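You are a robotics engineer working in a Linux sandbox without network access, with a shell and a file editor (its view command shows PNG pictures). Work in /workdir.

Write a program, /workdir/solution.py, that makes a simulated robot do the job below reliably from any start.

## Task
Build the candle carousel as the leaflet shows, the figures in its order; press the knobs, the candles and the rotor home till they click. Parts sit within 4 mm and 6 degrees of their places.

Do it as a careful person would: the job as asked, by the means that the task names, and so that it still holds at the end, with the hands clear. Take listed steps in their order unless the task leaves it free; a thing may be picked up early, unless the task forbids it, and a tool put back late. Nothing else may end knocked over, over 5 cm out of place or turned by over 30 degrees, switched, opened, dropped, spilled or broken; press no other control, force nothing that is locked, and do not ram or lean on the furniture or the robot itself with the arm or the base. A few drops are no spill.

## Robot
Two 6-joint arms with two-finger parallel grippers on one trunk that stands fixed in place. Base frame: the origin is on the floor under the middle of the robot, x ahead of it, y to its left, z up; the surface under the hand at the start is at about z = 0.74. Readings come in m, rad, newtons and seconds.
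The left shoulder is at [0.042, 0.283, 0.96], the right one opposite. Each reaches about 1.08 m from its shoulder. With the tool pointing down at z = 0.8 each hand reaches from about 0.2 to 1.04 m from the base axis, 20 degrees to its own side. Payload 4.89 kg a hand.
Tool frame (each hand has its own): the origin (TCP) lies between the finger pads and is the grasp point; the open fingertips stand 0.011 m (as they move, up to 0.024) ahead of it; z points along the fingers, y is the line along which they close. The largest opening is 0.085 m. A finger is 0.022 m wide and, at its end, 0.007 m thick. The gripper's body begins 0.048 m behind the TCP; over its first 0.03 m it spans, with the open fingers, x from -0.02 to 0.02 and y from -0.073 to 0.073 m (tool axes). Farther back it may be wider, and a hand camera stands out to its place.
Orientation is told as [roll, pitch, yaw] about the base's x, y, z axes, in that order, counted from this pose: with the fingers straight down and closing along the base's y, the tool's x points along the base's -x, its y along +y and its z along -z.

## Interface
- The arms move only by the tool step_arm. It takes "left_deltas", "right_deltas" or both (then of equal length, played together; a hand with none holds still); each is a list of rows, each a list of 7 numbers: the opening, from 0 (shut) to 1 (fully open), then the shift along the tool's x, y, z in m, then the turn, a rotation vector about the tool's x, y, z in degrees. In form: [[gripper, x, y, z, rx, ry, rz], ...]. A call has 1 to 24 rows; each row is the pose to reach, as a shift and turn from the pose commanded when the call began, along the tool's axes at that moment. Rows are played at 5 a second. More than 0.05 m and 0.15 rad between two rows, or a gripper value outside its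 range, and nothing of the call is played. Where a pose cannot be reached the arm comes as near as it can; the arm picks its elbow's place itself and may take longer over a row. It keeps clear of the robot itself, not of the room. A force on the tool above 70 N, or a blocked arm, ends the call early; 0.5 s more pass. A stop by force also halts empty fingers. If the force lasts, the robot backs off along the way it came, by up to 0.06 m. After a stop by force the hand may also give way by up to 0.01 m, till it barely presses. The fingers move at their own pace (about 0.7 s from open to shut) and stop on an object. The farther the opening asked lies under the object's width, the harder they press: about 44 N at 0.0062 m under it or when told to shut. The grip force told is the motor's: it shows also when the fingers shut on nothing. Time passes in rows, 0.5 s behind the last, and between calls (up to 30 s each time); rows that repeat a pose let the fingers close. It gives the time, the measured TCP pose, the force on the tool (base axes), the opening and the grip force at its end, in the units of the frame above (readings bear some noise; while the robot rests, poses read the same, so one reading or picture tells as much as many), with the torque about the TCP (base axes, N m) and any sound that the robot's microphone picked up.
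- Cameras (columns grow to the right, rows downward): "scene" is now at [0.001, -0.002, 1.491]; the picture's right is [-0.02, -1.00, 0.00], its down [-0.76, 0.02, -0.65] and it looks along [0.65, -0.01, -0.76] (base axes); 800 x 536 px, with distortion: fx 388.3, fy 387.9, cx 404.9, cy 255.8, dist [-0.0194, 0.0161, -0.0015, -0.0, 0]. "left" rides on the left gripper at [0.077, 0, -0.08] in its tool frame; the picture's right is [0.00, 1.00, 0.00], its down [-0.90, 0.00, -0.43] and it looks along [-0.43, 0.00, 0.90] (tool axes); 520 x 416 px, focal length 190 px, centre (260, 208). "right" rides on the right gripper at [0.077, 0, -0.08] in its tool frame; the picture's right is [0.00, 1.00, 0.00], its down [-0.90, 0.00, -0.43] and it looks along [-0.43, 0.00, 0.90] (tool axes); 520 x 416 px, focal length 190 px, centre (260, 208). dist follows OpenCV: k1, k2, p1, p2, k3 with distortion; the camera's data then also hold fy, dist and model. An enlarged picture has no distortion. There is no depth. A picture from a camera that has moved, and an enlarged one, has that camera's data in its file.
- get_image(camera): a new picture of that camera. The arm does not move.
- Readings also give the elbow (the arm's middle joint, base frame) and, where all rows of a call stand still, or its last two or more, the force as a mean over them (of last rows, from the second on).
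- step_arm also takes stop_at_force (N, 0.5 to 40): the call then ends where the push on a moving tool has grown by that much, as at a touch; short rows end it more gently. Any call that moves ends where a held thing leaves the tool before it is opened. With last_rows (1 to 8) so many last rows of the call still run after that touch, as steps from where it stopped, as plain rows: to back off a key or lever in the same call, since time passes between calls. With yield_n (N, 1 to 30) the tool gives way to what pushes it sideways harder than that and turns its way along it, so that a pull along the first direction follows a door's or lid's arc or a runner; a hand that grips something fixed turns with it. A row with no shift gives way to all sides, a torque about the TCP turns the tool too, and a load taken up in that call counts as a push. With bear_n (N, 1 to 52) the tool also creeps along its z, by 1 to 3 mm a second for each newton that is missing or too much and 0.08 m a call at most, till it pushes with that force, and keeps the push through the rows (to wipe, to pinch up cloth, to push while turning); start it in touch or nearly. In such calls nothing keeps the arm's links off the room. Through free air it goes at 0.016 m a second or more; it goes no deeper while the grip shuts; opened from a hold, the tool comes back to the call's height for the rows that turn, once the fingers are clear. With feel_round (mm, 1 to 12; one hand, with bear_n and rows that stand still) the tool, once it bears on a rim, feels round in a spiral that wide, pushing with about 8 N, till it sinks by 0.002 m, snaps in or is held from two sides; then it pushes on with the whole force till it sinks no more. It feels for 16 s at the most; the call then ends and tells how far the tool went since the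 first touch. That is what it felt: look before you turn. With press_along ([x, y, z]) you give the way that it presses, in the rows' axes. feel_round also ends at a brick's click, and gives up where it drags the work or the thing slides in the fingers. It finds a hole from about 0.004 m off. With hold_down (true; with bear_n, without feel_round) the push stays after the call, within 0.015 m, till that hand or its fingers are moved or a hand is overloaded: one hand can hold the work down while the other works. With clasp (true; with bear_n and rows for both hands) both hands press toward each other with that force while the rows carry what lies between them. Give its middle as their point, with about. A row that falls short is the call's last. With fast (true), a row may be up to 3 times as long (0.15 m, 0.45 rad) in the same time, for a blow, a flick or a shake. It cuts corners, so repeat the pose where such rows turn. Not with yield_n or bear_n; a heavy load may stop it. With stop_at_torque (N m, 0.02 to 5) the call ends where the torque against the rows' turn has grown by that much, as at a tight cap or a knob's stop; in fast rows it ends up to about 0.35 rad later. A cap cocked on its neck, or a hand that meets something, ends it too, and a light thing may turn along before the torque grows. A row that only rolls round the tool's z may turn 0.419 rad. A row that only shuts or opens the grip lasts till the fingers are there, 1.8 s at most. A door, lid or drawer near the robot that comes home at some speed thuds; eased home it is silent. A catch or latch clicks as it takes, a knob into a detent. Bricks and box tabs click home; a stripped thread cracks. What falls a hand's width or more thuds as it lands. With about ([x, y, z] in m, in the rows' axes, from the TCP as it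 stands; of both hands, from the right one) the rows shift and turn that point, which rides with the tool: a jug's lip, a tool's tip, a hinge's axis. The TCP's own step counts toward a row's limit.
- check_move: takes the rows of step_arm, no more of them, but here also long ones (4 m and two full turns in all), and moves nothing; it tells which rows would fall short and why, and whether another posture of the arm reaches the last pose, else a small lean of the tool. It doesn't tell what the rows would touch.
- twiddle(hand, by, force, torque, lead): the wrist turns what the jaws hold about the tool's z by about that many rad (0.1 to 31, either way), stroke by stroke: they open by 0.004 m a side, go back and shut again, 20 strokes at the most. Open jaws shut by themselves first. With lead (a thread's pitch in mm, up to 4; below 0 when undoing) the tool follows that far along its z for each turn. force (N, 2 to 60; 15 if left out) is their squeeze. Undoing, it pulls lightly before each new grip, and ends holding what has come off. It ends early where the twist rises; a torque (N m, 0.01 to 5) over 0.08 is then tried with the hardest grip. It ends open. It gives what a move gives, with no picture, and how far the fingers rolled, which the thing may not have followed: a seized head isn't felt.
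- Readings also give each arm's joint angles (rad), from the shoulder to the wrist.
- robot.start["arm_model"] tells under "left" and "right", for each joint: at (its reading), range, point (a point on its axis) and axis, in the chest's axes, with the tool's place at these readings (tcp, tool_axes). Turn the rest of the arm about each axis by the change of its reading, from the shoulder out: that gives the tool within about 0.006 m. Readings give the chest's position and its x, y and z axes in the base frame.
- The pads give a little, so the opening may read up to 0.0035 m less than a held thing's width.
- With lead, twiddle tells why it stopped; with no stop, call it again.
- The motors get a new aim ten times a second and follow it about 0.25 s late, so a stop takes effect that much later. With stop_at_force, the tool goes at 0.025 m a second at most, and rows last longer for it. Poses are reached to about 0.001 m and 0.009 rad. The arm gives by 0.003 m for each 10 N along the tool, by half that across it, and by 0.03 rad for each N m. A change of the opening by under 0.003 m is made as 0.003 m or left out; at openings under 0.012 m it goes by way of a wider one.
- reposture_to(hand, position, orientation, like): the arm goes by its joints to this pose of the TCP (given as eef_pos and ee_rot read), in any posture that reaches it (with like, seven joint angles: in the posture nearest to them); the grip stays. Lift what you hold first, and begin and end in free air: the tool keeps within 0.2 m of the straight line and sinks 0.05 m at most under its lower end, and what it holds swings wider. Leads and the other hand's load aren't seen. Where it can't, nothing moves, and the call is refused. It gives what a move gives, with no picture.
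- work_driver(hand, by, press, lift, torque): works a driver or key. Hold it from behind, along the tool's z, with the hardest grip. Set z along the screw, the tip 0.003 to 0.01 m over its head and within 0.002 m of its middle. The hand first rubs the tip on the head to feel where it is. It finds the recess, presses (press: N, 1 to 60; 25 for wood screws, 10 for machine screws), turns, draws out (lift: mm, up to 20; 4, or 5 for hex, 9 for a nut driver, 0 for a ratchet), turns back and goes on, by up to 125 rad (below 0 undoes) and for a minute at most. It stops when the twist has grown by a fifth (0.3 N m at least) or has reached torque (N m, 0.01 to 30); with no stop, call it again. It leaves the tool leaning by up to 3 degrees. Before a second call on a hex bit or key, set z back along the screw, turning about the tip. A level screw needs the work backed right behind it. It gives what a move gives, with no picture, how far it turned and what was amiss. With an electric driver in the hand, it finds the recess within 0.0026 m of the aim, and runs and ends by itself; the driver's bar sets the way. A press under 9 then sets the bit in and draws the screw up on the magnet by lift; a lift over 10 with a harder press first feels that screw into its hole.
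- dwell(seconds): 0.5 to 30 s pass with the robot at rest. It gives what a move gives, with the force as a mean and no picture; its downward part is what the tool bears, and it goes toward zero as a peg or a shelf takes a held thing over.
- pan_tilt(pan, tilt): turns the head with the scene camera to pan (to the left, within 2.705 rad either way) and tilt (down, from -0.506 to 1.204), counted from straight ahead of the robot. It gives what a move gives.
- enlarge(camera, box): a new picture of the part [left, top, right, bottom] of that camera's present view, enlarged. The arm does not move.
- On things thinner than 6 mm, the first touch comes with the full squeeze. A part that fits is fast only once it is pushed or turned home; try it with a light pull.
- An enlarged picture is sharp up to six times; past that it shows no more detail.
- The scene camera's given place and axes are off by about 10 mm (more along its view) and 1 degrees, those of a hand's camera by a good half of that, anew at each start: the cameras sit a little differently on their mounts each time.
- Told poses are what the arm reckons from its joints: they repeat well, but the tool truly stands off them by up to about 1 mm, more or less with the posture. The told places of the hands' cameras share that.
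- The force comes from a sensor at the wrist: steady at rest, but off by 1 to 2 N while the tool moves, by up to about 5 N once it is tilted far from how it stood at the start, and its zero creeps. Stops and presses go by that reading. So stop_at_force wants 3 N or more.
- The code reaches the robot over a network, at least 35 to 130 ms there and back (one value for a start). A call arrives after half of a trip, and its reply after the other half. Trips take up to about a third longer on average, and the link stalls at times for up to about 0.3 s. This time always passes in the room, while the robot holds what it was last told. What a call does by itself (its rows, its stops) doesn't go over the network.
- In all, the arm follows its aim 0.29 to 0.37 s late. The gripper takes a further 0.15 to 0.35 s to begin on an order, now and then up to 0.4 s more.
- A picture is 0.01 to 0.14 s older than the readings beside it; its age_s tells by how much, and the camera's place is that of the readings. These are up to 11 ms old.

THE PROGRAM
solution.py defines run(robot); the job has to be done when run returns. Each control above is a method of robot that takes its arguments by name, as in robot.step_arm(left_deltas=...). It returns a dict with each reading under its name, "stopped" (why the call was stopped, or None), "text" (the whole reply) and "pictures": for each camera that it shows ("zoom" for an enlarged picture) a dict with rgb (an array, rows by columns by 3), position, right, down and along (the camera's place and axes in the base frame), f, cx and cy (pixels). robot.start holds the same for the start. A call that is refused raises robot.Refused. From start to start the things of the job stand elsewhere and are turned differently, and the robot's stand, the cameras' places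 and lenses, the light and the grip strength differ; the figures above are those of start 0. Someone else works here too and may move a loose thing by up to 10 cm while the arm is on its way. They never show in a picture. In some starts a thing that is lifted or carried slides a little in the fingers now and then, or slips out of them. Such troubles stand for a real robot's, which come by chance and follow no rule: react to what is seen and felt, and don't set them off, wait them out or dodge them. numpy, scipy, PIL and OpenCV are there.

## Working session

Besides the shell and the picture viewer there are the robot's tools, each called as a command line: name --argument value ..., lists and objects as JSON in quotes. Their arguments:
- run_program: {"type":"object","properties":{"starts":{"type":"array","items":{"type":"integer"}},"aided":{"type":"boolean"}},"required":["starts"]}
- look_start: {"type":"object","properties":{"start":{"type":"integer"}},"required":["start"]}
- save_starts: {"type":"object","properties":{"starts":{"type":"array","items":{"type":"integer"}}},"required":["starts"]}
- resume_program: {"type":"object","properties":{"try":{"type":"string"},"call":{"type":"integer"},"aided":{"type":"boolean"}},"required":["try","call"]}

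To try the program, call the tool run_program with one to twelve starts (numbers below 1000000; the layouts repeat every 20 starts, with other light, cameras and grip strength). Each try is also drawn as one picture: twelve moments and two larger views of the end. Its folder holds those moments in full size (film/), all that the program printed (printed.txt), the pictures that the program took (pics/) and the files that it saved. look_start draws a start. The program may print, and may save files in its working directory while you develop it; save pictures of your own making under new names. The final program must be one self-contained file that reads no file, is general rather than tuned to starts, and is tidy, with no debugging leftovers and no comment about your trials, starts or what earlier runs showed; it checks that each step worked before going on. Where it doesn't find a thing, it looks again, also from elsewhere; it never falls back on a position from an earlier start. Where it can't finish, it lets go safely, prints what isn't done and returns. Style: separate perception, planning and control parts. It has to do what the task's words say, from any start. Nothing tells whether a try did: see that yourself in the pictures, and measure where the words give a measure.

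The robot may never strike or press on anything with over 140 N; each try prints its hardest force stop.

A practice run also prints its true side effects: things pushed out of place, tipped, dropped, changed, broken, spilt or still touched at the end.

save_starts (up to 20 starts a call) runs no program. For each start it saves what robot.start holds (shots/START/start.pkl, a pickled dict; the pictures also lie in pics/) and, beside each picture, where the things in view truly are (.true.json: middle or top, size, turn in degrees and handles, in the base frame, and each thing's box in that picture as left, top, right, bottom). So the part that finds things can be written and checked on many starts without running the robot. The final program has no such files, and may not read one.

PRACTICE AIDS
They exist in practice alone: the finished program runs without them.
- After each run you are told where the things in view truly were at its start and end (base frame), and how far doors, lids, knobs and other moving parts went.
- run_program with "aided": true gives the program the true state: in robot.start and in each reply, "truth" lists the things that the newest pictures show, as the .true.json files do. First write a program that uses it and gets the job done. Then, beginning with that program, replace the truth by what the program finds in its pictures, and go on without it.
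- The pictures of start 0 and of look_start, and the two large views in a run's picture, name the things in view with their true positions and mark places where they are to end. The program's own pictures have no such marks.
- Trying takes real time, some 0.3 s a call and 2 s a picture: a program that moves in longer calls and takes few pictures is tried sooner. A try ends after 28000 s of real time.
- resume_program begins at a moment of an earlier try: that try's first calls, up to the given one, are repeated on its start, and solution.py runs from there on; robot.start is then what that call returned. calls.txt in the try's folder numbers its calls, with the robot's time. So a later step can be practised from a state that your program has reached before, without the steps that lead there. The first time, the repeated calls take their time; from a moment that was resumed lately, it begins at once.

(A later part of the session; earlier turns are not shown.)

```bash
cd /workdir && cat src/skills.py
```

```text
from arm import *
# ======================================================================================
# Control, part 2: getting about and looking.
# ======================================================================================

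SURVEY_HEIGHT, BUILD_HEIGHT = 1.15, 0.23
SURVEY_STOPS = ((0.47, 0.36, -20, 0), (0.76, 0.36, 5, 10), (0.80, 0.08, 30, 12),
                (0.62, 0.15, 75, 0), (0.50, 0.05, 15, 0))
SURVEY_BOXES = ([20, 0, 307, 230], [213, 0, 500, 230])
PARKING_PLACE = np.array([0.38, 0.62, 1.2])

# Ways to look at a spot: the hand's yaw and tilt (degrees), and where the spot is from the camera (m, tool axes).
CALIBRATION_LOOKS = ((-60, 20, (-0.03, 0, 0.2)), (0, 0, (-0.025, 0, 0.17)), (0, 35, (-0.035, 0, 0.24)),
                     (60, 10, (-0.025, 0, 0.17)), (120, 20, (-0.03, 0, 0.2)))
INSPECTION_LOOKS = ((-70, 25, (-0.04, 0, 0.26)), (-10, 40, (-0.04, 0, 0.26)), (50, 35, (-0.04, 0, 0.26)),
                    (110, 25, (-0.04, 0, 0.26)), (0, -20, (0.04, 0, 0.26)))
CLOSE_LOOKS = ((-90, 20, (-0.04, 0, 0.18)), (0, 20, (-0.04, 0, 0.18)), (90, 20, (-0.04, 0, 0.18)),
               (0, -35, (0.02, 0, 0.18)))
ALL_ROUND_LOOKS = ((0, 30, (-0.04, 0, 0.28)), (0, 0, (-0.04, 0.17, 0.25)), (0, -15, (0.05, 0, 0.27)),
                   (0, 0, (-0.04, -0.17, 0.25)))


class Lookout:
    """Moves the arms through the room, one at a time, and keeps the scene up to date."""

    def __init__(self, robot):
        self.arms = [Arm(robot, "right"), Arm(robot, "left")]
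        self.scene, self.ready, self.surveys, self.just_inspected = None, False, 0, False

    @property
    def sidestep(self):
        """A shift that differs from one survey to the next, so that each looks from elsewhere."""
        return np.array([0.62, 0.41, 0]) * self.surveys % 1 * (-0.05, 0.05, 0)

    def room(self, arm):
        opening = arm.width if arm.load else arm.opening
        return Room(self.scene.obstacles(), self.scene.floor, arm.kinematics, opening, arm.load, self.scene.headroom)

    def travel(self, arm, goal, via=None):
        """via: a pose next to the goal, to go by if no route leads straight there."""
        for other in self.arms:
            if other is not arm:
                self.park(other)
        room = self.room(arm)
        route = room.route(arm.aim, goal)
        if route is None and via is not None:
            route = room.route(arm.aim, via)
            route = route and [*route, via, goal]
        if route is None:
            raise Trouble("there is no clear route")
        arm.parked = False
        arm.move(*route)

    def park(self, arm):
        if not arm.parked:
            place = make_pose(PARKING_PLACE * (1, arm.kinematics.side, 1), tool_axes(0))
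            route = self.room(arm).route(arm.aim, place) if self.scene else None
            arm.move(*(route or [at_height(arm.aim, max(SURVEY_HEIGHT, arm.aim[2, 3]))] * 3 + [place]))
            arm.parked = True

    def draw_back(self, arm):
        """Takes the hand, with its load, slowly up and out of the work; from the rim of its reach, inward as well."""
        tops = self.room(arm).tops(arm.aim)
        if not tops:
            arm.feel(at_height(arm.aim, max(SURVEY_HEIGHT - 0.05, arm.aim[2, 3])), 5 * MM, 15)
            middle = make_pose((0.55, 0.25 * arm.kinematics.side, SURVEY_HEIGHT), tool_axes(hand_angles(arm.aim)[0]))
            arm.feel(between(arm.aim, middle, 0.4), 5 * MM, 15)
            return
        top = next((top for top in tops if top[2, 3] > self.scene.floor + BUILD_HEIGHT), tops[-1])
        if top[2, 3] > arm.aim[2, 3]:
            arm.feel(top, 5 * MM, 15)

    def survey(self):
        """Views that cover the table, from high above it."""
        views, shift = [], self.sidestep
        self.surveys += 1
        for arm, other in (self.arms[::-1], self.arms):
            self.park(other)
            if self.scene:
                self.park(arm)
            arm.opening, arm.parked, side = FULL_OPENING, False, arm.kinematics.side
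            arm.move(at_height(arm.aim, max(SURVEY_HEIGHT, arm.aim[2, 3])))
            for x, y, yaw, tilt in SURVEY_STOPS:
                place = ((x, y, SURVEY_HEIGHT) + shift) * (1, side, 1)
                arm.move(make_pose(place, tool_axes(side * yaw * DEG, tilt * DEG)))
                views += [arm.view(box) for box in SURVEY_BOXES]
        return views

    def look_around(self, arm, points, looks):
        """Views of some points from several sides, each from as near as there is room."""
        views, middle = [], (points.min(axis=0) + points.max(axis=0)) / 2
        if not arm.load:
            arm.set_fingers(FULL_OPENING)
        room = self.room(arm)
        for yaw, tilt, sight in looks:
            axes = tool_axes(-arm.kinematics.side * yaw * DEG, tilt * DEG)
            for scale in np.arange(1, 2, 0.15):
                tool = make_pose(middle - axes @ (arm.camera.mount[:3, 3] + scale * np.array(sight)), axes)
                if room.is_roomy(tool) and room.route(arm.aim, tool):
                    self.travel(arm, tool)
                    views.append(arm.look_at(points, 5 * MM))
                    break
        return views

    def look_about(self, arm, place, radius):
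        """Wide views of the table around a place."""
        middle = np.r_[place[:2], self.scene.floor] + self.sidestep
        return self.look_around(arm, middle + circle(radius, 0), ALL_ROUND_LOOKS)

    def look_over(self, arm, tool, rise, *sights):
        """Goes to the lookout over a tool pose; gives it, and views of each (points, room) from both its sides."""
        lookouts = self.room(arm).lookouts(tool, rise)
        if lookouts is None:
            raise Trouble("there is no room to look")
        top, (first, second) = lookouts
        self.travel(arm, first, top)
        views = [arm.look_at(*sight) for sight in sights]
        arm.move(second)
        return top, views + [arm.look_at(*sight) for sight in sights]

    def get_ready(self):
        """Finds the base, then the true mounts of both cameras, and with their help the parts."""
        views = self.survey()
        base = find_base([arm.camera for arm in self.arms], views)
        if base is None:
            raise Trouble("the base was not found")
        self.scene = Scene(base)
        self.scene.take_stock(views)
        for arm in self.arms:
            base = recalibrate(self.look_around(arm, base.cloud, CALIBRATION_LOOKS), base)
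            if base.quality < 0.7:
                raise Trouble("the close views of the base do not agree")
        self.scene = Scene(base)
        self.scene.take_stock(views)
        self.ready = True

    def measure_build(self, steps, views):
        """Measures the base and the parts of these steps; they must be found, unless an inspection has just done so."""
        if self.scene.measure_base(views) is False and not self.just_inspected:
            raise Trouble("the base is not where it was")
        for step in steps:
            if self.scene.measure_built(step, views) is False and not self.just_inspected:
                raise Trouble(f"the {step.kind.name} is not where it was put")
        self.just_inspected = False

    def find_tip(self, arm):
        """Measures how the spindle leans; this has to be done ahead, for the rotor in the hand will hide it."""
        self.measure_build([SPINDLE_STEP], self.look_around(arm, self.scene.build_cloud, INSPECTION_LOOKS))


# ======================================================================================
# Control, part 3: taking parts and putting them in.
# ======================================================================================

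TOUCH_FORCE, SEAT_FORCE, GRIP_PRESS_FORCE, TOP_PRESS_FORCE = 4, 6, 30, 50
LIGHT_PUSH, GUIDING_PUSH = 1.4, 6
HOVER, GRIP_DOUBT = 2.5 * MM, 3.5 * MM
HOPS, MISSES_PER_GRIP = 16, 3

# How far outside its peg a figure is aimed, try by try: a peg that is pushed down swings outward, into the hole.
OUTWARD_AIMS = np.array([0.9, 0.9, 1.8, 0.2, 2.6, 1.3]) * MM


def supports_of(step):
    """The steps whose parts show where this step's part has to go."""
    if step.kind is CROSSBAR:
        return [SPINDLE_STEP, *POST_STEPS]
    return [SPINDLE_STEP, TURNTABLE_STEP] if step.host is TURNTABLE_STEP else [step.host] * bool(step.host)


def tool_for(arm, pose, goal, height=0.0):
    """The tool's pose with its load this high over a pose, and turned about its axis to be most like `goal`."""
    spin = heading((inverse(pose) @ goal)[:3, 0])
    if arm.load.kind is CROSSBAR:
        spin -= wrap(spin, np.pi)
    return pose @ upright(UP * height, spin) @ inverse(arm.load.pose)


class Builder(Lookout):
    def build(self, step):
        """Does one step of the leaflet, or what is left of it, and checks the result."""
        if step not in self.scene.built:
            transfer = self.fetch(step)
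            self.put_in(transfer.arm, step, transfer.goal)
            self.check(transfer.arm, step)
        if step.clicks and step not in self.scene.pressed:
            self.check(self.press_from_above(step), step)

    # ---- taking and setting down

    def fetch(self, step):
        """Gets a part for this step into a hand, held so that it can be put in; gives the way to its seat."""
        stagings = 0
        for _ in range(6):
            arm = next((arm for arm in self.arms if arm.load), None)
            if arm:
                promising = arm.load.kind is step.kind and arm.misses < MISSES_PER_GRIP
                transfer = promising and TransferPlanner([arm], self.scene, arm.carried).to_seat(step)
                if transfer:
                    return transfer
                self.put_away(arm)
            parts = self.scene.in_the_way(step) or self.scene.loose_ones(step.kind)
            if not parts:
                raise Trouble(f"no {step.kind.name} was found", next(iter(self.scene.last_seen(step.kind)), None))
            transfer = least_awkward(self.plan(part, step, stagings) for part in parts)
            if transfer is None:
                if step is CROSSBAR_STEP:
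                    self.drag_out(parts[0])
                raise Trouble(f"there is no way to get at the {step.kind.name}", parts[0])
            if step is ROTOR_STEP and transfer.to_seat:
                self.find_tip(transfer.arm)
            if self.take(transfer) and not transfer.to_seat:
                self.set_down(transfer.arm, transfer.goal)
                stagings += 1
        raise Trouble(f"the {step.kind.name} could not be taken")

    def plan(self, part, step, stagings):
        """A transfer of a part straight to its seat, or first to an open place if it is awkward to get at; or None."""
        planner = TransferPlanner(self.arms, self.scene, part)
        direct, may_stage = planner.to_seat(step), stagings < 1 + (lies(part.pose) and not stays_lying(part))
        if direct and (direct.cost < AWKWARD or not may_stage):
            return direct
        return min(filter(None, (direct, planner.to_open_place(step))), key=lambda each: each.cost, default=None)

    def take(self, transfer):
        """Looks at a part from close by and takes it; tells False if it lies too far off for this transfer."""
        scene, part, arm, grasp = self.scene, transfer.part, transfer.arm, transfer.grasp
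        arm.opening, arm.target = grasp.opening, part.pose @ grasp.pick
        top, views = self.look_over(arm, arm.target, LOOK_RISE, (part.cloud, 12 * MM))
        others = scene.near(part.middle, 0.2, part)
        seen = measure_resting(part, views, others, scene.floor)
        if seen.quality < SEEN:
            self.draw_back(arm)
            views = self.look_around(arm, part.cloud, CLOSE_LOOKS)
            seen, arm.opening = measure_resting(part, views, others, scene.floor), grasp.opening
            self.travel(arm, top)
        if seen.quality < SEEN:
            scene.refuted.append(part.middle)
            raise Trouble(f"the {part.kind.name} is not where it was", part)
        expected = part.pose
        scene.correct(part, nearest_turn(seen, expected))
        if drift(part.kind, expected, part.pose) > 4 * MM or strays(arm.target, part.pose @ grasp.pick):
            return False
        self.reach_for(arm, part, part.pose @ grasp.pick, top)
        last_view = arm.look_at(part.cloud, 5 * MM)
        still_there = fit(part, [last_view], table_freedom(part, MM), others=others).quality > 0.6 * seen.quality
        if not (still_there or is_mostly_hidden(part, last_view, others)):
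            raise Trouble(f"the {part.kind.name} has been moved", part)
        part.pose = fit(part, [*views, last_view], table_freedom(part, MM), others=others).pose
        self.grip(arm, part, grasp)
        way = UP if is_on_side(part) or is_on_edge(part) else part.pose[:3, 2]
        arm.feel(shifted(arm.aim, way * (0.04 if part.kind.wheel else 0.025)), 5 * MM, 12)
        return True

    def reach_for(self, arm, part, pick, top):
        """Brings the open fingers down around a part; if it lies, they may touch what it lies on."""
        arm.move(at_height(pick, top[2, 3]))
        if not arm.feel(pick, 5 * MM, TOUCH_FORCE):
            if not lies(part.pose) or (arm.pose - pick)[2, 3] > 4 * MM:
                raise Trouble("the fingers met something", part)
            arm.play([at_height(pick, arm.pose[2, 3] + 1 * MM)])

    def grip(self, arm, part, grasp):
        arm.set_fingers(0)
        if abs(arm.width - grasp.width) > GRIP_DOUBT:
            arm.set_fingers(grasp.opening)
            raise Trouble(f"the fingers missed the {part.kind.name}", part)
        self.scene.loose.remove(part)
        arm.load_width, arm.target, arm.misses = arm.width, None, 0
        pads = transform(inverse(part.pose) @ arm.pose, UP * 15 * MM)
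        held = Thing(part.kind, inverse(arm.pose) @ part.pose)
        arm.load = Thing(part.kind, settled_in_hand(held, UP * np.clip(pads[2], 0, part.kind.height)))
        arm.load = measure_gripped(arm.load, arm.look_at(arm.carried.cloud, 5 * MM, through_load=True))
        arm.taken_from = arm.carried.pose

    def check_load(self, arm):
        """Looks whether the part has slid in the fingers, and allows for it; tells by how much.

        If it has slid out of sight, it will be set down and taken anew.
        """
        before, seen = arm.load, measure_held(arm.load, arm.look_at(arm.carried.cloud, 10 * MM, through_load=True))
        if seen.quality < 0.45:
            arm.misses = MISSES_PER_GRIP
            return np.inf
        arm.load = seen
        return drift(before.kind, before.pose, seen.pose)

    def let_go(self, arm, push=0.0):
        """Eases off, opens a little and draws off; gives the part as it was left."""
        arm.ease_off(push)
        part, arm.load, arm.target = arm.carried, None, None
        arm.set_fingers(arm.width + RELEASE_PLAY)
        arm.move(shifted(arm.aim, -0.06 * arm.aim[:3, 2] if part.kind is TURNTABLE else UP * 0.03), stride=0.01)
        return part

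    def set_down(self, arm, goal):
        planned = goal @ inverse(arm.load.pose)
        self.travel(arm, shifted(planned, UP * LOOK_RISE))
        self.check_load(arm)
        tool = goal @ inverse(arm.load.pose)
        if strays(planned, tool) and self.room(arm).crowding(tool) == np.inf:
            raise Trouble(f"the {arm.load.kind.name} slid in the fingers")
        arm.move(shifted(tool, UP * 0.03))
        arm.feel(shifted(tool, UP * 4 * MM), 5 * MM, TOUCH_FORCE)
        arm.feel(shifted(tool, -UP * 3 * MM), 1 * MM, TOUCH_FORCE)
        part = self.let_go(arm)
        self.scene.loose.insert(0, part)
        if lies(part.pose) and part.kind is not KNOB:
            self.scene.confirm(part, self.look_around(arm, part.cloud, CLOSE_LOOKS))

    def put_away(self, arm):
        """Sets the load down in an open place, or else where it was taken from."""
        transfer = TransferPlanner([arm], self.scene, arm.carried).to_open_place()
        self.set_down(arm, transfer.goal if transfer else arm.taken_from)

    def drag_out(self, part):
        """Drags a flat part away from what it lies beside, with the fingertips on its top."""
        way = TransferPlanner(self.arms, self.scene, part).way_out()
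        if way is not None:
            middle = part.cloud[np.linalg.norm((part.cloud - part.middle)[:, :2], axis=1) < 12 * MM]
            arm = self.touch_top(part, np.r_[part.middle[:2], middle[:, 2].max()], way)
            self.press(arm, SEAT_FORCE, 5 * MM)
            arm.play(rows_along([arm.aim, shifted(arm.aim, way)], 3 * MM))
            arm.move(shifted(arm.aim, UP * 0.02), stride=5 * MM)
            part.pose = shifted(part.pose, way)

    # ---- putting in

    def put_in(self, arm, step, goal):
        """Brings the held part over its seat, turned like `goal`, lowers it home and lets it go."""
        scene, arm.target = self.scene, goal @ inverse(arm.load.pose)
        gates, _ = gates_of(scene, step)
        top, views = self.look_over(arm, arm.target, rise_for(step), (scene.build_cloud, 5 * MM),
                                    (transform(*gates[0])[None], 25 * MM))
        self.measure_build(supports_of(step), views)
        if np.linalg.norm((scene.seat(step) - goal)[:3, 3]) > 10 * MM:
            raise Trouble(f"the place for the {step.kind.name} has moved")
        near = tool_for(arm, gates_of(scene, step)[0][0][0], goal, 0.015)
        arm.move(at_height(near, top[2, 3]), near, stride=0.02)
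        if self.check_load(arm) > 3 * MM:
            raise Trouble(f"the {step.kind.name} slid in the fingers")
        arm.clicked = False
        if step in FIGURE_STEPS:
            self.watch_peg(arm, step, views)
            self.lower_figure(arm, step, goal)
        else:
            self.lower(arm, step, goal)
        if step is SPINDLE_STEP:
            self.wedge_bearing(arm, inverse(arm.load.pose), about_z(-15 * DEG) @ scene.front)
        scene.built[step] = self.let_go(arm, 3 * MM * step.clicks)
        if step is TURNTABLE_STEP:
            scene.built[step].pose = nearest_turn(scene.built[step], scene.seat(step))
        if step is CROSSBAR_STEP:
            scene.move(SPINDLE_STEP, scene.seat(SPINDLE_STEP))
        if step in FIGURE_STEPS:
            scene.built[step].pose = scene.seat(step)
            self.watch_peg(arm, step)
        if step.clicks and arm.clicked:
            scene.pressed[step] = True

    def lower(self, arm, step, goal):
        """Lowers a part through its gates till it is felt to sit; presses it if it is to click."""
        (gates, seat), aside = gates_of(self.scene, step), np.zeros(3)
        for gate, point in gates:
            aside = self.thread(arm, step, goal, gate, point, aside)
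        seat = shifted(seat, aside)
        if arm.feel(tool_for(arm, seat, goal, 2.5 * MM), 3 * MM, SEAT_FORCE):
            arm.feel(tool_for(arm, seat, goal, -4 * MM), 1 * MM, SEAT_FORCE)
        if (inverse(seat) @ arm.carried.pose)[2, 3] > min(0.6 * step.depth, 8) * MM:
            raise Trouble(f"the {step.kind.name} does not go down")
        if step.clicks:
            self.press(arm, GRIP_PRESS_FORCE, 2 * MM)

    def thread(self, arm, step, goal, gate, point, expected):
        """Feels a point of the part past a tip or a mouth, trying aside if it catches; gives how far aside.

        A crossbar that catches may swing between the pads at a push too light to be felt, so it is watched.
        """
        search = HoleSearch(expected, (1 + 2 * arm.misses) * MM)
        way = -gate[:3, 2] * (HOVER + (5.5 if step.clicks else 3.5) * MM)
        push = LIGHT_PUSH if step.kind in (TURNTABLE, CROSSBAR) else GUIDING_PUSH
        for _ in range(HOPS):
            aside = search.best_spot()
            above = tool_for(arm, shifted(gate, aside), goal, HOVER)
            free = arm.feel(above, 3 * MM, TOUCH_FORCE)
            if free:
                arm.steady(above, transform(arm.load.pose, point))
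            start, free = arm.aim, free and arm.sink(way, push)
            search.rule_out(transform(arm.carried.pose, point) - transform(gate, point))
            if not (step.kind is CROSSBAR and self.check_load(arm) > 2 * MM) and free:
                return aside + np.cross(unit(way), np.cross((arm.aim - start)[:3, 3], unit(way)))
            arm.play([at_height(arm.aim, above[2, 3] + 0.5 * MM)])
        raise Trouble(f"the {step.kind.name} does not go in")

    def wedge_bearing(self, arm, hold, side):
        """hold: the tool's pose in the frame of the spindle that it holds."""
        poses = [pose @ hold for pose in wedging(self.scene, arm.pose @ inverse(hold), side)]
        arm.play(rows_along([arm.aim, *poses], 2 * MM))

    def lower_figure(self, arm, step, goal):
        """Lowers a figure onto its peg. The turntable gives way to a push too light to be felt, so it is watched."""
        for outward in OUTWARD_AIMS:
            for height in (5 * MM, HOVER):
                seat, hub = self.scene.seat(step), transform(self.scene.built[step.host].pose, 6 * MM * UP)
                seat = shifted(seat, outward * unit(seat[:3, 3] - hub))
                above = tool_for(arm, seat, goal, PEG.height + height)
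                arm.move(above, stride=5 * MM)
                tipped = self.watch_peg(arm, step)
            arm.steady(above, arm.load.pose[:3, 3])
            rest, free, gap = min(tipped, 0.7 * MM), True, np.inf
            while free and gap > 1.6 * MM:
                free = arm.sink(-seat[:3, 2] * 1.25 * MM, LIGHT_PUSH)
                sunk = rest - self.watch_peg(arm, step)
                gap = (inverse(self.scene.seat(step)) @ arm.carried.pose)[2, 3]
                free &= sunk < (1.5 if gap > PEG.height - 1.2 * MM else 3) * MM
            if gap < 6 * MM:
                return self.ease_down(arm, step, min(gap, 1.6 * MM))
            arm.move(at_height(arm.aim, above[2, 3] + 3 * MM), stride=2 * MM)
            self.watch_peg(arm, step)
        raise Trouble(f"the {step.kind.name} does not go on its peg")

    def ease_down(self, arm, step, gap):
        """Sets a figure flush and lets the turntable take its weight gently: if it swung over, it might keel over."""
        scene, figure = self.scene, arm.carried.pose
        swing, axis = tipping(scene, [*scene.figures, step]), scene.built[TURNTABLE_STEP].pose[:3, 2]
        flush = nudged(figure, np.r_[-axis * (gap - 0.6 * MM), np.cross(figure[:3, 2], axis)])
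        arm.move(swing @ flush @ inverse(figure) @ arm.aim, stride=1 * MM)
        scene.move(SPINDLE_STEP, swing @ scene.built[SPINDLE_STEP].pose)
        self.watch_peg(arm, step)

    def watch_peg(self, arm, step, earlier_views=()):
        tipped = self.scene.measure_peg(step, [*earlier_views, arm.look_at(self.scene.built[step.host].cloud, 5 * MM)])
        if tipped is None:
            raise Trouble("the turntable is not where it was")
        return tipped

    def press(self, arm, force, travel):
        """Pushes straight down, a little harder each time, till it clicks or that force or travel is reached."""
        lowest = arm.pose[2, 3] - travel
        for _ in range(20):
            if arm.clicked or arm.force[2] > force or arm.pose[2, 3] < lowest:
                return
            arm.play(rows_along([arm.aim, shifted(arm.aim, -UP * 1.5 * MM)], 1.01 * MM))

    def touch_top(self, part, top, way=np.zeros(3)):
        """Sets the shut fingertips on a point of a part, from where they can go on this way; gives their arm."""
        found = TransferPlanner(self.arms, self.scene, part).onto_top(top, way)
        if found is None:
            raise Trouble(f"there is no room to touch the {part.kind.name}", part if part in self.scene.loose else None)
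        arm, tool = found
        arm.opening, arm.clicked = 0.0, False
        self.travel(arm, shifted(tool, UP * 0.02))
        arm.feel(shifted(tool, -UP * 4 * MM), 2 * MM, TOUCH_FORCE)
        return arm

    def press_from_above(self, step):
        """Presses a part home with the shut fingertips; gives the arm that did it."""
        part = self.scene.built[step]
        arm = self.touch_top(part, transform(part.pose, UP * part.kind.height))
        above = shifted(arm.pose, UP * 0.015)
        self.press(arm, TOP_PRESS_FORCE, 10 * MM)
        self.scene.pressed[step] = arm.clicked
        arm.move(above, stride=0.01)
        return arm

    def check(self, arm, step):
        """Looks whether the part of this step is home."""
        scene = self.scene
        _, views = self.look_over(arm, arm.aim, 0.025, (scene.build_cloud, 5 * MM), (scene.built[step].cloud, 10 * MM))
        self.measure_build([each for each in supports_of(step) if each is not BEARING_STEP], views)
        found = scene.measure_built(step, views, proud=True)
        if not (found and scene.is_home(step) or found is not False and scene.pressed.get(step)):
            raise Trouble(f"the {step.kind.name} is not home")
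        scene.settle(step)

    # ---- setting built parts right

    def take_hold(self, step, transfer):
        """Shuts the fingers on a built part; tells whether they have it."""
        if transfer is None:
            raise Trouble(f"there is no way to get at the {step.kind.name}")
        arm, grasp, part = transfer.arm, transfer.grasp, transfer.part
        arm.opening, arm.target = grasp.opening, part.pose @ grasp.pick
        top, views = self.look_over(arm, arm.target, LOOK_RISE, (part.cloud, 12 * MM))
        self.measure_build([step], views)
        self.reach_for(arm, part, part.pose @ grasp.pick, top)
        arm.set_fingers(0)
        return abs(arm.width - grasp.width) < GRIP_DOUBT

    def leave_hold(self, transfer):
        """Opens the fingers and lifts the hand off a built part; gives its arm."""
        arm = transfer.arm
        arm.target = None
        arm.set_fingers(transfer.grasp.opening)
        arm.move(shifted(arm.aim, UP * LOOK_RISE), stride=0.01)
        return arm

    def right_spindle(self):
        """Swings a keeled-over spindle up again, with all that it carries; gives the arm that did it."""
        scene, spindle = self.scene, self.scene.built[SPINDLE_STEP]
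        transfer = TransferPlanner(self.arms, scene, spindle).up_again()
        if self.take_hold(SPINDLE_STEP, transfer):
            arm, hold = transfer.arm, transfer.grasp.hold
            start, end = (pose @ make_pose(UP * 2 * MM) for pose in (spindle.pose, transfer.goal))
            if arm.play([between(start, end, share) @ hold for share in np.linspace(0, 1, ROWS_PER_CALL)]):
                arm.feel(shifted(arm.aim, -UP * 5 * MM), 1 * MM, TOUCH_FORCE)
                self.wedge_bearing(arm, hold, unit(spindle.pose[:3, 2] * (1, 1, 0)))
                scene.move(BEARING_STEP, scene.seat(BEARING_STEP))
                scene.move(SPINDLE_STEP, transfer.goal)
                scene.checked -= set(FIGURE_STEPS)
        return self.leave_hold(transfer)

    def right_rotor(self):
        """Brings a rotor that stands too far aside nearer to the base's axis; gives the arm that did it."""
        transfer = TransferPlanner(self.arms, self.scene, self.scene.built[ROTOR_STEP]).in_place()
        if self.take_hold(ROTOR_STEP, transfer):
            arm, hold = transfer.arm, transfer.grasp.hold
            poses = [pose @ hold for pose in centring(self.scene, arm.pose @ inverse(hold))]
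            arm.play(rows_along([arm.aim, *poses], 1 * MM))
        return self.leave_hold(transfer)
```

```bash
cd /workdir && cat runs/057_start144/printed.txt | head -50; ls runs/057_start144 | head; cat tmp/dev.py | head -150; cat mk; cat tmp/mont.py; cat tmp/keel.py
```

```text
Trouble: the spindle slid in the fingers.
Trouble: the spindle does not go in.
Trouble: the turntable is not where it was.
Trouble: the crossbar slid in the fingers.
Trouble: the spindle has keeled over.
Trouble: the spindle has keeled over.
Trouble: the spindle has keeled over.
Trouble: the spindle has keeled over.
Trouble: the spindle has keeled over.
Trouble: the spindle has keeled over.
Trouble: the spindle has keeled over.
Trouble: the spindle has keeled over.
Trouble: the spindle has keeled over.
Not done: crossbar, knob, knob, candle, candle, candle, candle, rotor.
calls.txt
film
film.png
pics
printed.txt
solution.py
# ---- development footer (never in the final file)
import pickle, sys, time, traceback, io
np.set_printoptions(precision=1,suppress=True,linewidth=200)
DEV=dict(resume=None,stop=None,verbose=True)
KINDS={k.name:k for k in list(globals().values()) if isinstance(k,Kind)}
class Proxy:
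    def __init__(s,robot,n=0): s._r=robot; s.n=n; s.start=robot.start; s.Refused=robot.Refused; s.log=[]; s.last=None; s.pics={}
    def __getattr__(s,name):
        f=getattr(s._r,name)
        def call(**kw):
            r=f(**kw); s.n+=1; s.last=r
            for p in r.get('pictures',{}).values(): p['n']=s.n; s.pics[s.n]=cv2.imencode('.jpg',p['rgb'][...,::-1],[cv2.IMWRITE_JPEG_QUALITY,98,cv2.IMWRITE_JPEG_SAMPLING_FACTOR,cv2.IMWRITE_JPEG_SAMPLING_FACTOR_444])[1]
            s.log.append((s.n,name,kw,{k:({c:{a:b for a,b in p.items() if a!='rgb'} for c,p in v.items()} if k=='pictures' else v) for k,v in r.items()}))
            if name not in('enlarge','get_image'):
                odd=[l for l in r['text'].split('\n') if not l.startswith(('t:','left_','right_','chest','head pan','left joints','right joints'))]
                odd=[l for l in odd if 'by as much as was asked' not in l and not l.startswith(('hardest press','stops so far'))]
                if odd: say('  !',' | '.join(odd)[:400])
            return r
        return call
PX=[None]; FITS=[]
def say(*a): print('[%d]'%PX[0].n,*a)
class P_(pickle.Pickler):
    def persistent_id(s,o):
        if isinstance(o,Proxy): return 'robot'
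        if isinstance(o,Kind): return 'k'+o.name
        if isinstance(o,Step): return 's%d'%LEAFLET.index(o)
        if isinstance(o,type) and globals().get(o.__name__) is o: return 'c'+o.__name__
class U_(pickle.Unpickler):
    def persistent_load(s,p): return PX[0] if p=='robot' else KINDS[p[1:]] if p[0]=='k' else LEAFLET[int(p[1:])] if p[0]=='s' else globals()[p[1:]]
def dvec(a,b): return np.r_[(b[:3,3]-a[:3,3])*1000,turn_vector(b[:3,:3]@a[:3,:3].T)/DEG]
def eul(T):
    a=Rotation.from_matrix(T[:3,:3]@tool_axes(0)).as_euler('ZXY')/DEG; return '%.0f/%.0f/%.0f'%(a[0],-a[2],a[1])
_vinit=View.__init__
def vinit(s,picture,camera,opening,load=None):
    _vinit(s,picture,camera,opening,load); s.rec=dict(n=picture.get('n'),pic={k:v for k,v in picture.items() if k!='rgb'},opening=opening,load=load and (load.kind.name,load.pose))
View.__init__=vinit
def vrec(v): return dict(v.rec,mount=v.camera.mount,corr=v.camera.correction.copy(),tone=v.camera.table_tone)
_fit=fit
def fit(thing,views,freedom,start=None,slack=1.5*MM,others=()):
    r=_fit(thing,views,freedom,start,slack,others); who=sys._getframe(1).f_code.co_name
    if who=='measure_seated': thing=sys._getframe(1).f_locals['part']
    if len(views)<15 and who!='recalibrate' and sys._getframe(2).f_code.co_name!='<genexpr>':
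        FITS.append(dict(n=PX[0].n,who=who,kind=thing.kind.name,prior=thing.pose,start=start,pose=r.pose,q=r.quality,freedom=freedom,slack=slack,views=[vrec(v) for v in views],others=[(o.kind.name,o.pose) for o in others]))
        if DEV['verbose']: say('  fit#%d'%(len(FITS)-1),who,thing.kind.name,'q%.2f'%r.quality,dvec(thing.pose,r.pose))
    return r
_cal=calibrate
def calibrate(views,base,*a):
    r=_cal(views,base,*a); camera=views[0].camera
    if len(views)<10:
        FITS.append(dict(n=PX[0].n,who='cal',kind='base',prior=base.pose,pose=r.pose,q=r.quality,views=[vrec(v) for v in views],others=[]))
        say('  cal',len(views),'q%.2f'%r.quality,dvec(base.pose,r.pose),dvec(np.eye(4),camera.correction))
    return r
def wrap_method(cls,name,before=None,after=None):
    f=getattr(cls,name)
    def g(s,*a,**k):
        if before: before(s,*a,**k)
        r=f(s,*a,**k)
        if after: after(s,r,*a,**k)
        return r
    setattr(cls,name,g)
def where(s): return (inverse(W[0].scene.base.pose)@s.carried.pose)[:3,3]*1000
wrap_method(Arm,'sink',after=lambda s,r,*a:say('  sink',r,'F',s.force,'part',where(s)))
def after_play(s,r,poses,**o):
    if DEV['verbose'] and s.load and (o.get('stop_at_force')==6 or not r) or sys._getframe(2).f_code.co_name=='press':
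        h=vis(s.pose)
        if s.load and W[0].scene: h=(inverse(W[0].scene.base.pose)@s.carried.pose)[:3,3]*1000
        say('  play',len(poses),o.get('stop_at_force',''),r,'F',s.force,'w%.1f'%(s.width*1000),'err',dvec(s.aim,s.pose)[:3],'part',h)
wrap_method(Arm,'play',after=after_play)
wrap_method(Builder,'plan',after=lambda s,r,part,*a:r and say(' plan',part.kind.name,r.arm.name,'pick',eul(part.pose@r.grasp.pick),'place',eul(r.goal@r.grasp.hold),'cost %.1f'%r.cost,'' if r.to_seat else 'STAGING'))
class Halt(BaseException): pass
def before_build(s,step):
    i=LEAFLET.index(step); say('STEP',i,step.kind.name,'t=%.0f'%PX[0].last['t'] if PX[0].last and 't' in PX[0].last else '')
    with open('state_%d.pkl'%i,'wb') as f: P_(f).dump((PX[0].n,s))
    if DEV['stop']==i: raise Halt
wrap_method(Builder,'build',before=before_build,after=lambda s,r,step:step in s.scene.built and say(' built',step.kind.name,dvec(np.eye(4),inverse(s.scene.seat(step))@s.scene.built[step].pose)[:3],'lean %.1f'%(lean_of(s.scene.built[step].pose)/DEG)))
W=[None]
def after_watch(s,r,arm,step,*a):
    T=s.scene.built[step.host].pose; out=unit(T[:3,:3]@(np.array(step.place)*(1,1,0))); d=((arm.carried.pose if arm.load else s.scene.seat(step))-s.scene.seat(step))[:3,3]*1000
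    say('  peg tipped %.1f'%(r*1000),'fig out/on/up',np.array([d@out,d@np.cross(T[:3,2],out),d@T[:3,2]-10]),'lean %.1f'%(lean_of(T)/DEG),'z %.1f'%(vis(T)[2]))
wrap_method(Builder,'watch_peg',after=after_watch)
_open=Scene.open_steps.fget
Scene.open_steps=property(lambda s:[x for x in _open(s) if DEV.get('only') is None or LEAFLET.index(x) in DEV['only']])
def vis(T): return (inverse(W[0].scene.base.pose)@T)[:3,3]*1000
wrap_method(Scene,'is_home',after=lambda s,r,step:say('  home' if r else '  NOT HOME',step.kind.name,dvec(np.eye(4),inverse(s.seat(step))@s.built[step].pose)))
wrap_method(Scene,'undo',before=lambda s,step:say('  UNDO',step.kind.name))
wrap_method(Builder,'press_from_above',after=lambda s,r,step:say('  TOP PRESS',step.kind.name,r.clicked))
NREC=[0]
def before_recover(s,trouble):
    NREC[0]+=1
    with open('state_r%d.pkl'%NREC[0],'wb') as f: P_(f).dump((PX[0].n,s))
    if NREC[0]>DEV.get('maxrec',99): raise Halt
def after_recover(s,r,trouble):
    say(' recovered; loose:','WANTED' if s.scene.wanted and not s.working_arm.load else '',[k.name for k in s.scene.wanted])
    if DEV.get('halt_lost') and s.scene.wanted and not s.working_arm.load: raise Halt
wrap_method(Job,'recover',before=before_recover,after=after_recover)
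STOCK=[]
def before_stock(s,views,*a):
    STOCK.append(1)
    with open('stock_%d.pkl'%len(STOCK),'wb') as f: P_(f).dump((PX[0].n,(s,[vrec(v) for v in views])))
wrap_method(Scene,'take_stock',before=before_stock)
def after_confirm(s,r,part,views):
    new=[t for t in s.loose if t.kind is part.kind and np.linalg.norm(t.middle-part.middle)<.02]
    say('  CONFIRM',part.kind.name,len(views),(part.middle*1000).round(),'lean %.0f q%.2f'%(lean_of(part.pose)/DEG,part.quality),'->',[((t.middle*1000).round().tolist(),round(lean_of(t.pose)/DEG),round(float(t.quality),2)) for t in new])
    with open('confirm_%d.pkl'%PX[0].n,'wb') as f: P_(f).dump((PX[0].n,(s,part,[vrec(v) for v in views])))
wrap_method(Scene,'confirm',after=after_confirm)
wrap_method(Builder,'__init__',after=lambda s,r,*a:W.__setitem__(0,s))
SLIP={}; RNG=[None]; NSLIP=Counter()
def after_grip(s,r,arm,part,grasp):
    k=part.kind.name; SLIP.pop(arm,None)
    if RNG[0].random()<DEV.get('slip',0) and k in DEV.get('slip_kinds',[k]) and NSLIP[k]<DEV.get('slip_max',1)*sum(x.kind is part.kind for x in LEAFLET):
        SLIP[arm]=int(RNG[0].integers(*DEV.get('slip_rows',(3,15)))); NSLIP[k]+=1
wrap_method(Builder,'grip',after=after_grip)
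_play=Arm.play
def play(s,poses,**o):
    if s.load and s in SLIP:
        k=SLIP[s]
        if k>=len(poses): SLIP[s]-=len(poses)
        else:
            del SLIP[s]; d=s.deltas(poses[:k+3])
            for row in d[s.name+'_deltas'][k:]: row[0]=min(1,(s.width+.008)/FULL_OPENING)
            s.read(s.robot.step_arm(**d)); s.aim=s.pose; part,s.load=s.carried,None
            say('  FORCED SLIP',part.kind.name,(part.middle*1000).round())
            raise Slip(f"the {part.kind.name} slipped out of the fingers",part)
    return _play(s,poses,**o)
Arm.play=play
_run=run
def run(robot):
    PX[0]=px=Proxy(robot); t0=time.time(); out=sys.stdout; sys.stdout=buf=io.StringIO()
    RNG[0]=np.random.default_rng(int(robot.start['pictures']['scene']['rgb'].sum())+DEV.get('seed',0))
    try:
        if DEV.get('exp'): DEV['exp'](px)
        elif DEV['resume']:
            d,i=DEV['resume']; px.n,w=U_(open('/workdir/runs/%s/state_%d.pkl'%(d,i),'rb')).load(); W[0]=w
            w.work(); w.finish()
        else: _run(px)
    except Halt: pass
    except Exception:
        print('Error',traceback.format_exc()[-DEV.get('tb',300):]); P_(open('state_err.pkl','wb')).dump((px.n,W[0]))
    if PX[0].last: print('END t=%.0f'%max(e[3].get('t',0) for e in px.log), 'open',[x.kind.name for x in W[0].scene.open_steps] if W[0].scene else None)
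    sys.stdout=out; print(''.join(l for l in buf.getvalue().splitlines(True) if any(w in l for w in DEV.get('keys',('!','Trouble','Error','Not done','NOT'))))[-700:]); open('full.txt','w').write(buf.getvalue())
    print('real %.0f s, cpu %.0f, calls %d, pics %d'%(time.time()-t0,time.process_time(),px.n,len(px.pics)))
    pickle.dump(dict(log=px.log,pics=px.pics,fits=FITS,start={k:v for k,v in px.start.items() if k!='pictures'}),open('log.pkl','wb'))
def peek(arm,tag):
    if not DEV.get('peek') or not arm.load or arm.load.kind.name not in DEV['peek'] or abs(arm.pose[2,2])>.8: return
    px=PX[0]; p=px.start['pictures']['scene']; T=told_pose(p); foot=arm.carried.pose[:3,3]
    l=transform(inverse(T),foot+UP*.02); u,v=l[:2]/l[2]*p['f']+(p['cx'],p['cy'])
    r=px._r.enlarge(camera='scene',box=[int(u-66),int(v-44),int(u+67),int(v+45)]); px.n+=1
    cv2.imwrite('peek_%d.jpg'%px.n,r['pictures']['zoom']['rgb'][...,::-1])
    tr=[t for t in r.get('truth',[]) if arm.load.kind.name in str(t) or 'bearing' in str(t)]
    say('  PEEK',tag,'model mid',(arm.carried.middle*1000).round(1),'foot',(foot*1000).round(1),str(tr)[:600])
#!/bin/bash
# ./mk [python overrides]: dev build
cd /workdir; echo "$1" > tmp/over.py; python build.py tmp/dev.py tmp/over.py && python -c "import ast;ast.parse(open('solution.py').read())"
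import sys,cv2,numpy as np
run=sys.argv[1]; cols=int(sys.argv[2]); w=int(sys.argv[3]); ims=[]
for n in sys.argv[4:]:
    im=cv2.imread('/workdir/runs/%s/pics/%03d_zoom.png'%(run,int(n))); im=cv2.resize(im,(w,w*4//5),interpolation=cv2.INTER_AREA)
    cv2.putText(im,n,(4,16),0,.55,(0,255,255),2); ims.append(im)
while len(ims)%cols: ims.append(ims[0]*0)
cv2.imwrite('/workdir/tmp/a.png',np.vstack([np.hstack(ims[i:i+cols]) for i in range(0,len(ims),cols)]))
DEV['keys']=('Trouble','Error','END','RES'); DEV['maxrec']=10; DEV['only']=[0,1,2,3]
BIAS=[0.0]; _wedging=wedging
def wedging(scene,spindle,side): return [shifted(p,side*BIAS[0]*MM) for p in _wedging(scene,spindle,side)]
def exp(px):
    job=Job(px); job.work(); sc=job.scene; res=[]
    for b in (0,1.2,-1.2,2.4,0,1.2,-1.2,2.4):
        try:
            if not sc.is_keeled_over:
                sp=sc.built[SPINDLE_STEP]
                gs=[g for g in standing_grasps(GRIPS[SPINDLE]) if abs((sp.pose@g.pick)[2,1])<0.02]
                t=TransferPlanner(job.arms,sc,sp).best(gs,lambda g:[sp.pose],LOOK_RISE)
                job.take_hold(SPINDLE_STEP,t); arm=t.arm
                side=unit(sp.pose[:3,2]*(1,1,0)); foot=make_pose(sp.pose[:3,3]+side*.002)
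                arm.play(rows_along([arm.aim,foot@make_pose(UP*.002,turn(np.cross(UP,side)*16*DEG))@inverse(foot)@arm.aim],.004))
                job.inspect(job.leave_hold(t))
            l0=lean_of(sc.built[SPINDLE_STEP].pose)/DEG
            if l0<10: res.append('%.1f:stood'%b); continue
            BIAS[0]=b
            job.inspect(job.right_spindle())
            res.append('%.1f:%.0f>%.1f'%(b,l0,lean_of(sc.built[TURNTABLE_STEP].pose)/DEG))
        except (Trouble,KeyError) as e: res.append(str(e)[:30]); break
    say('RES',' '.join(res))
DEV['exp']=exp
```

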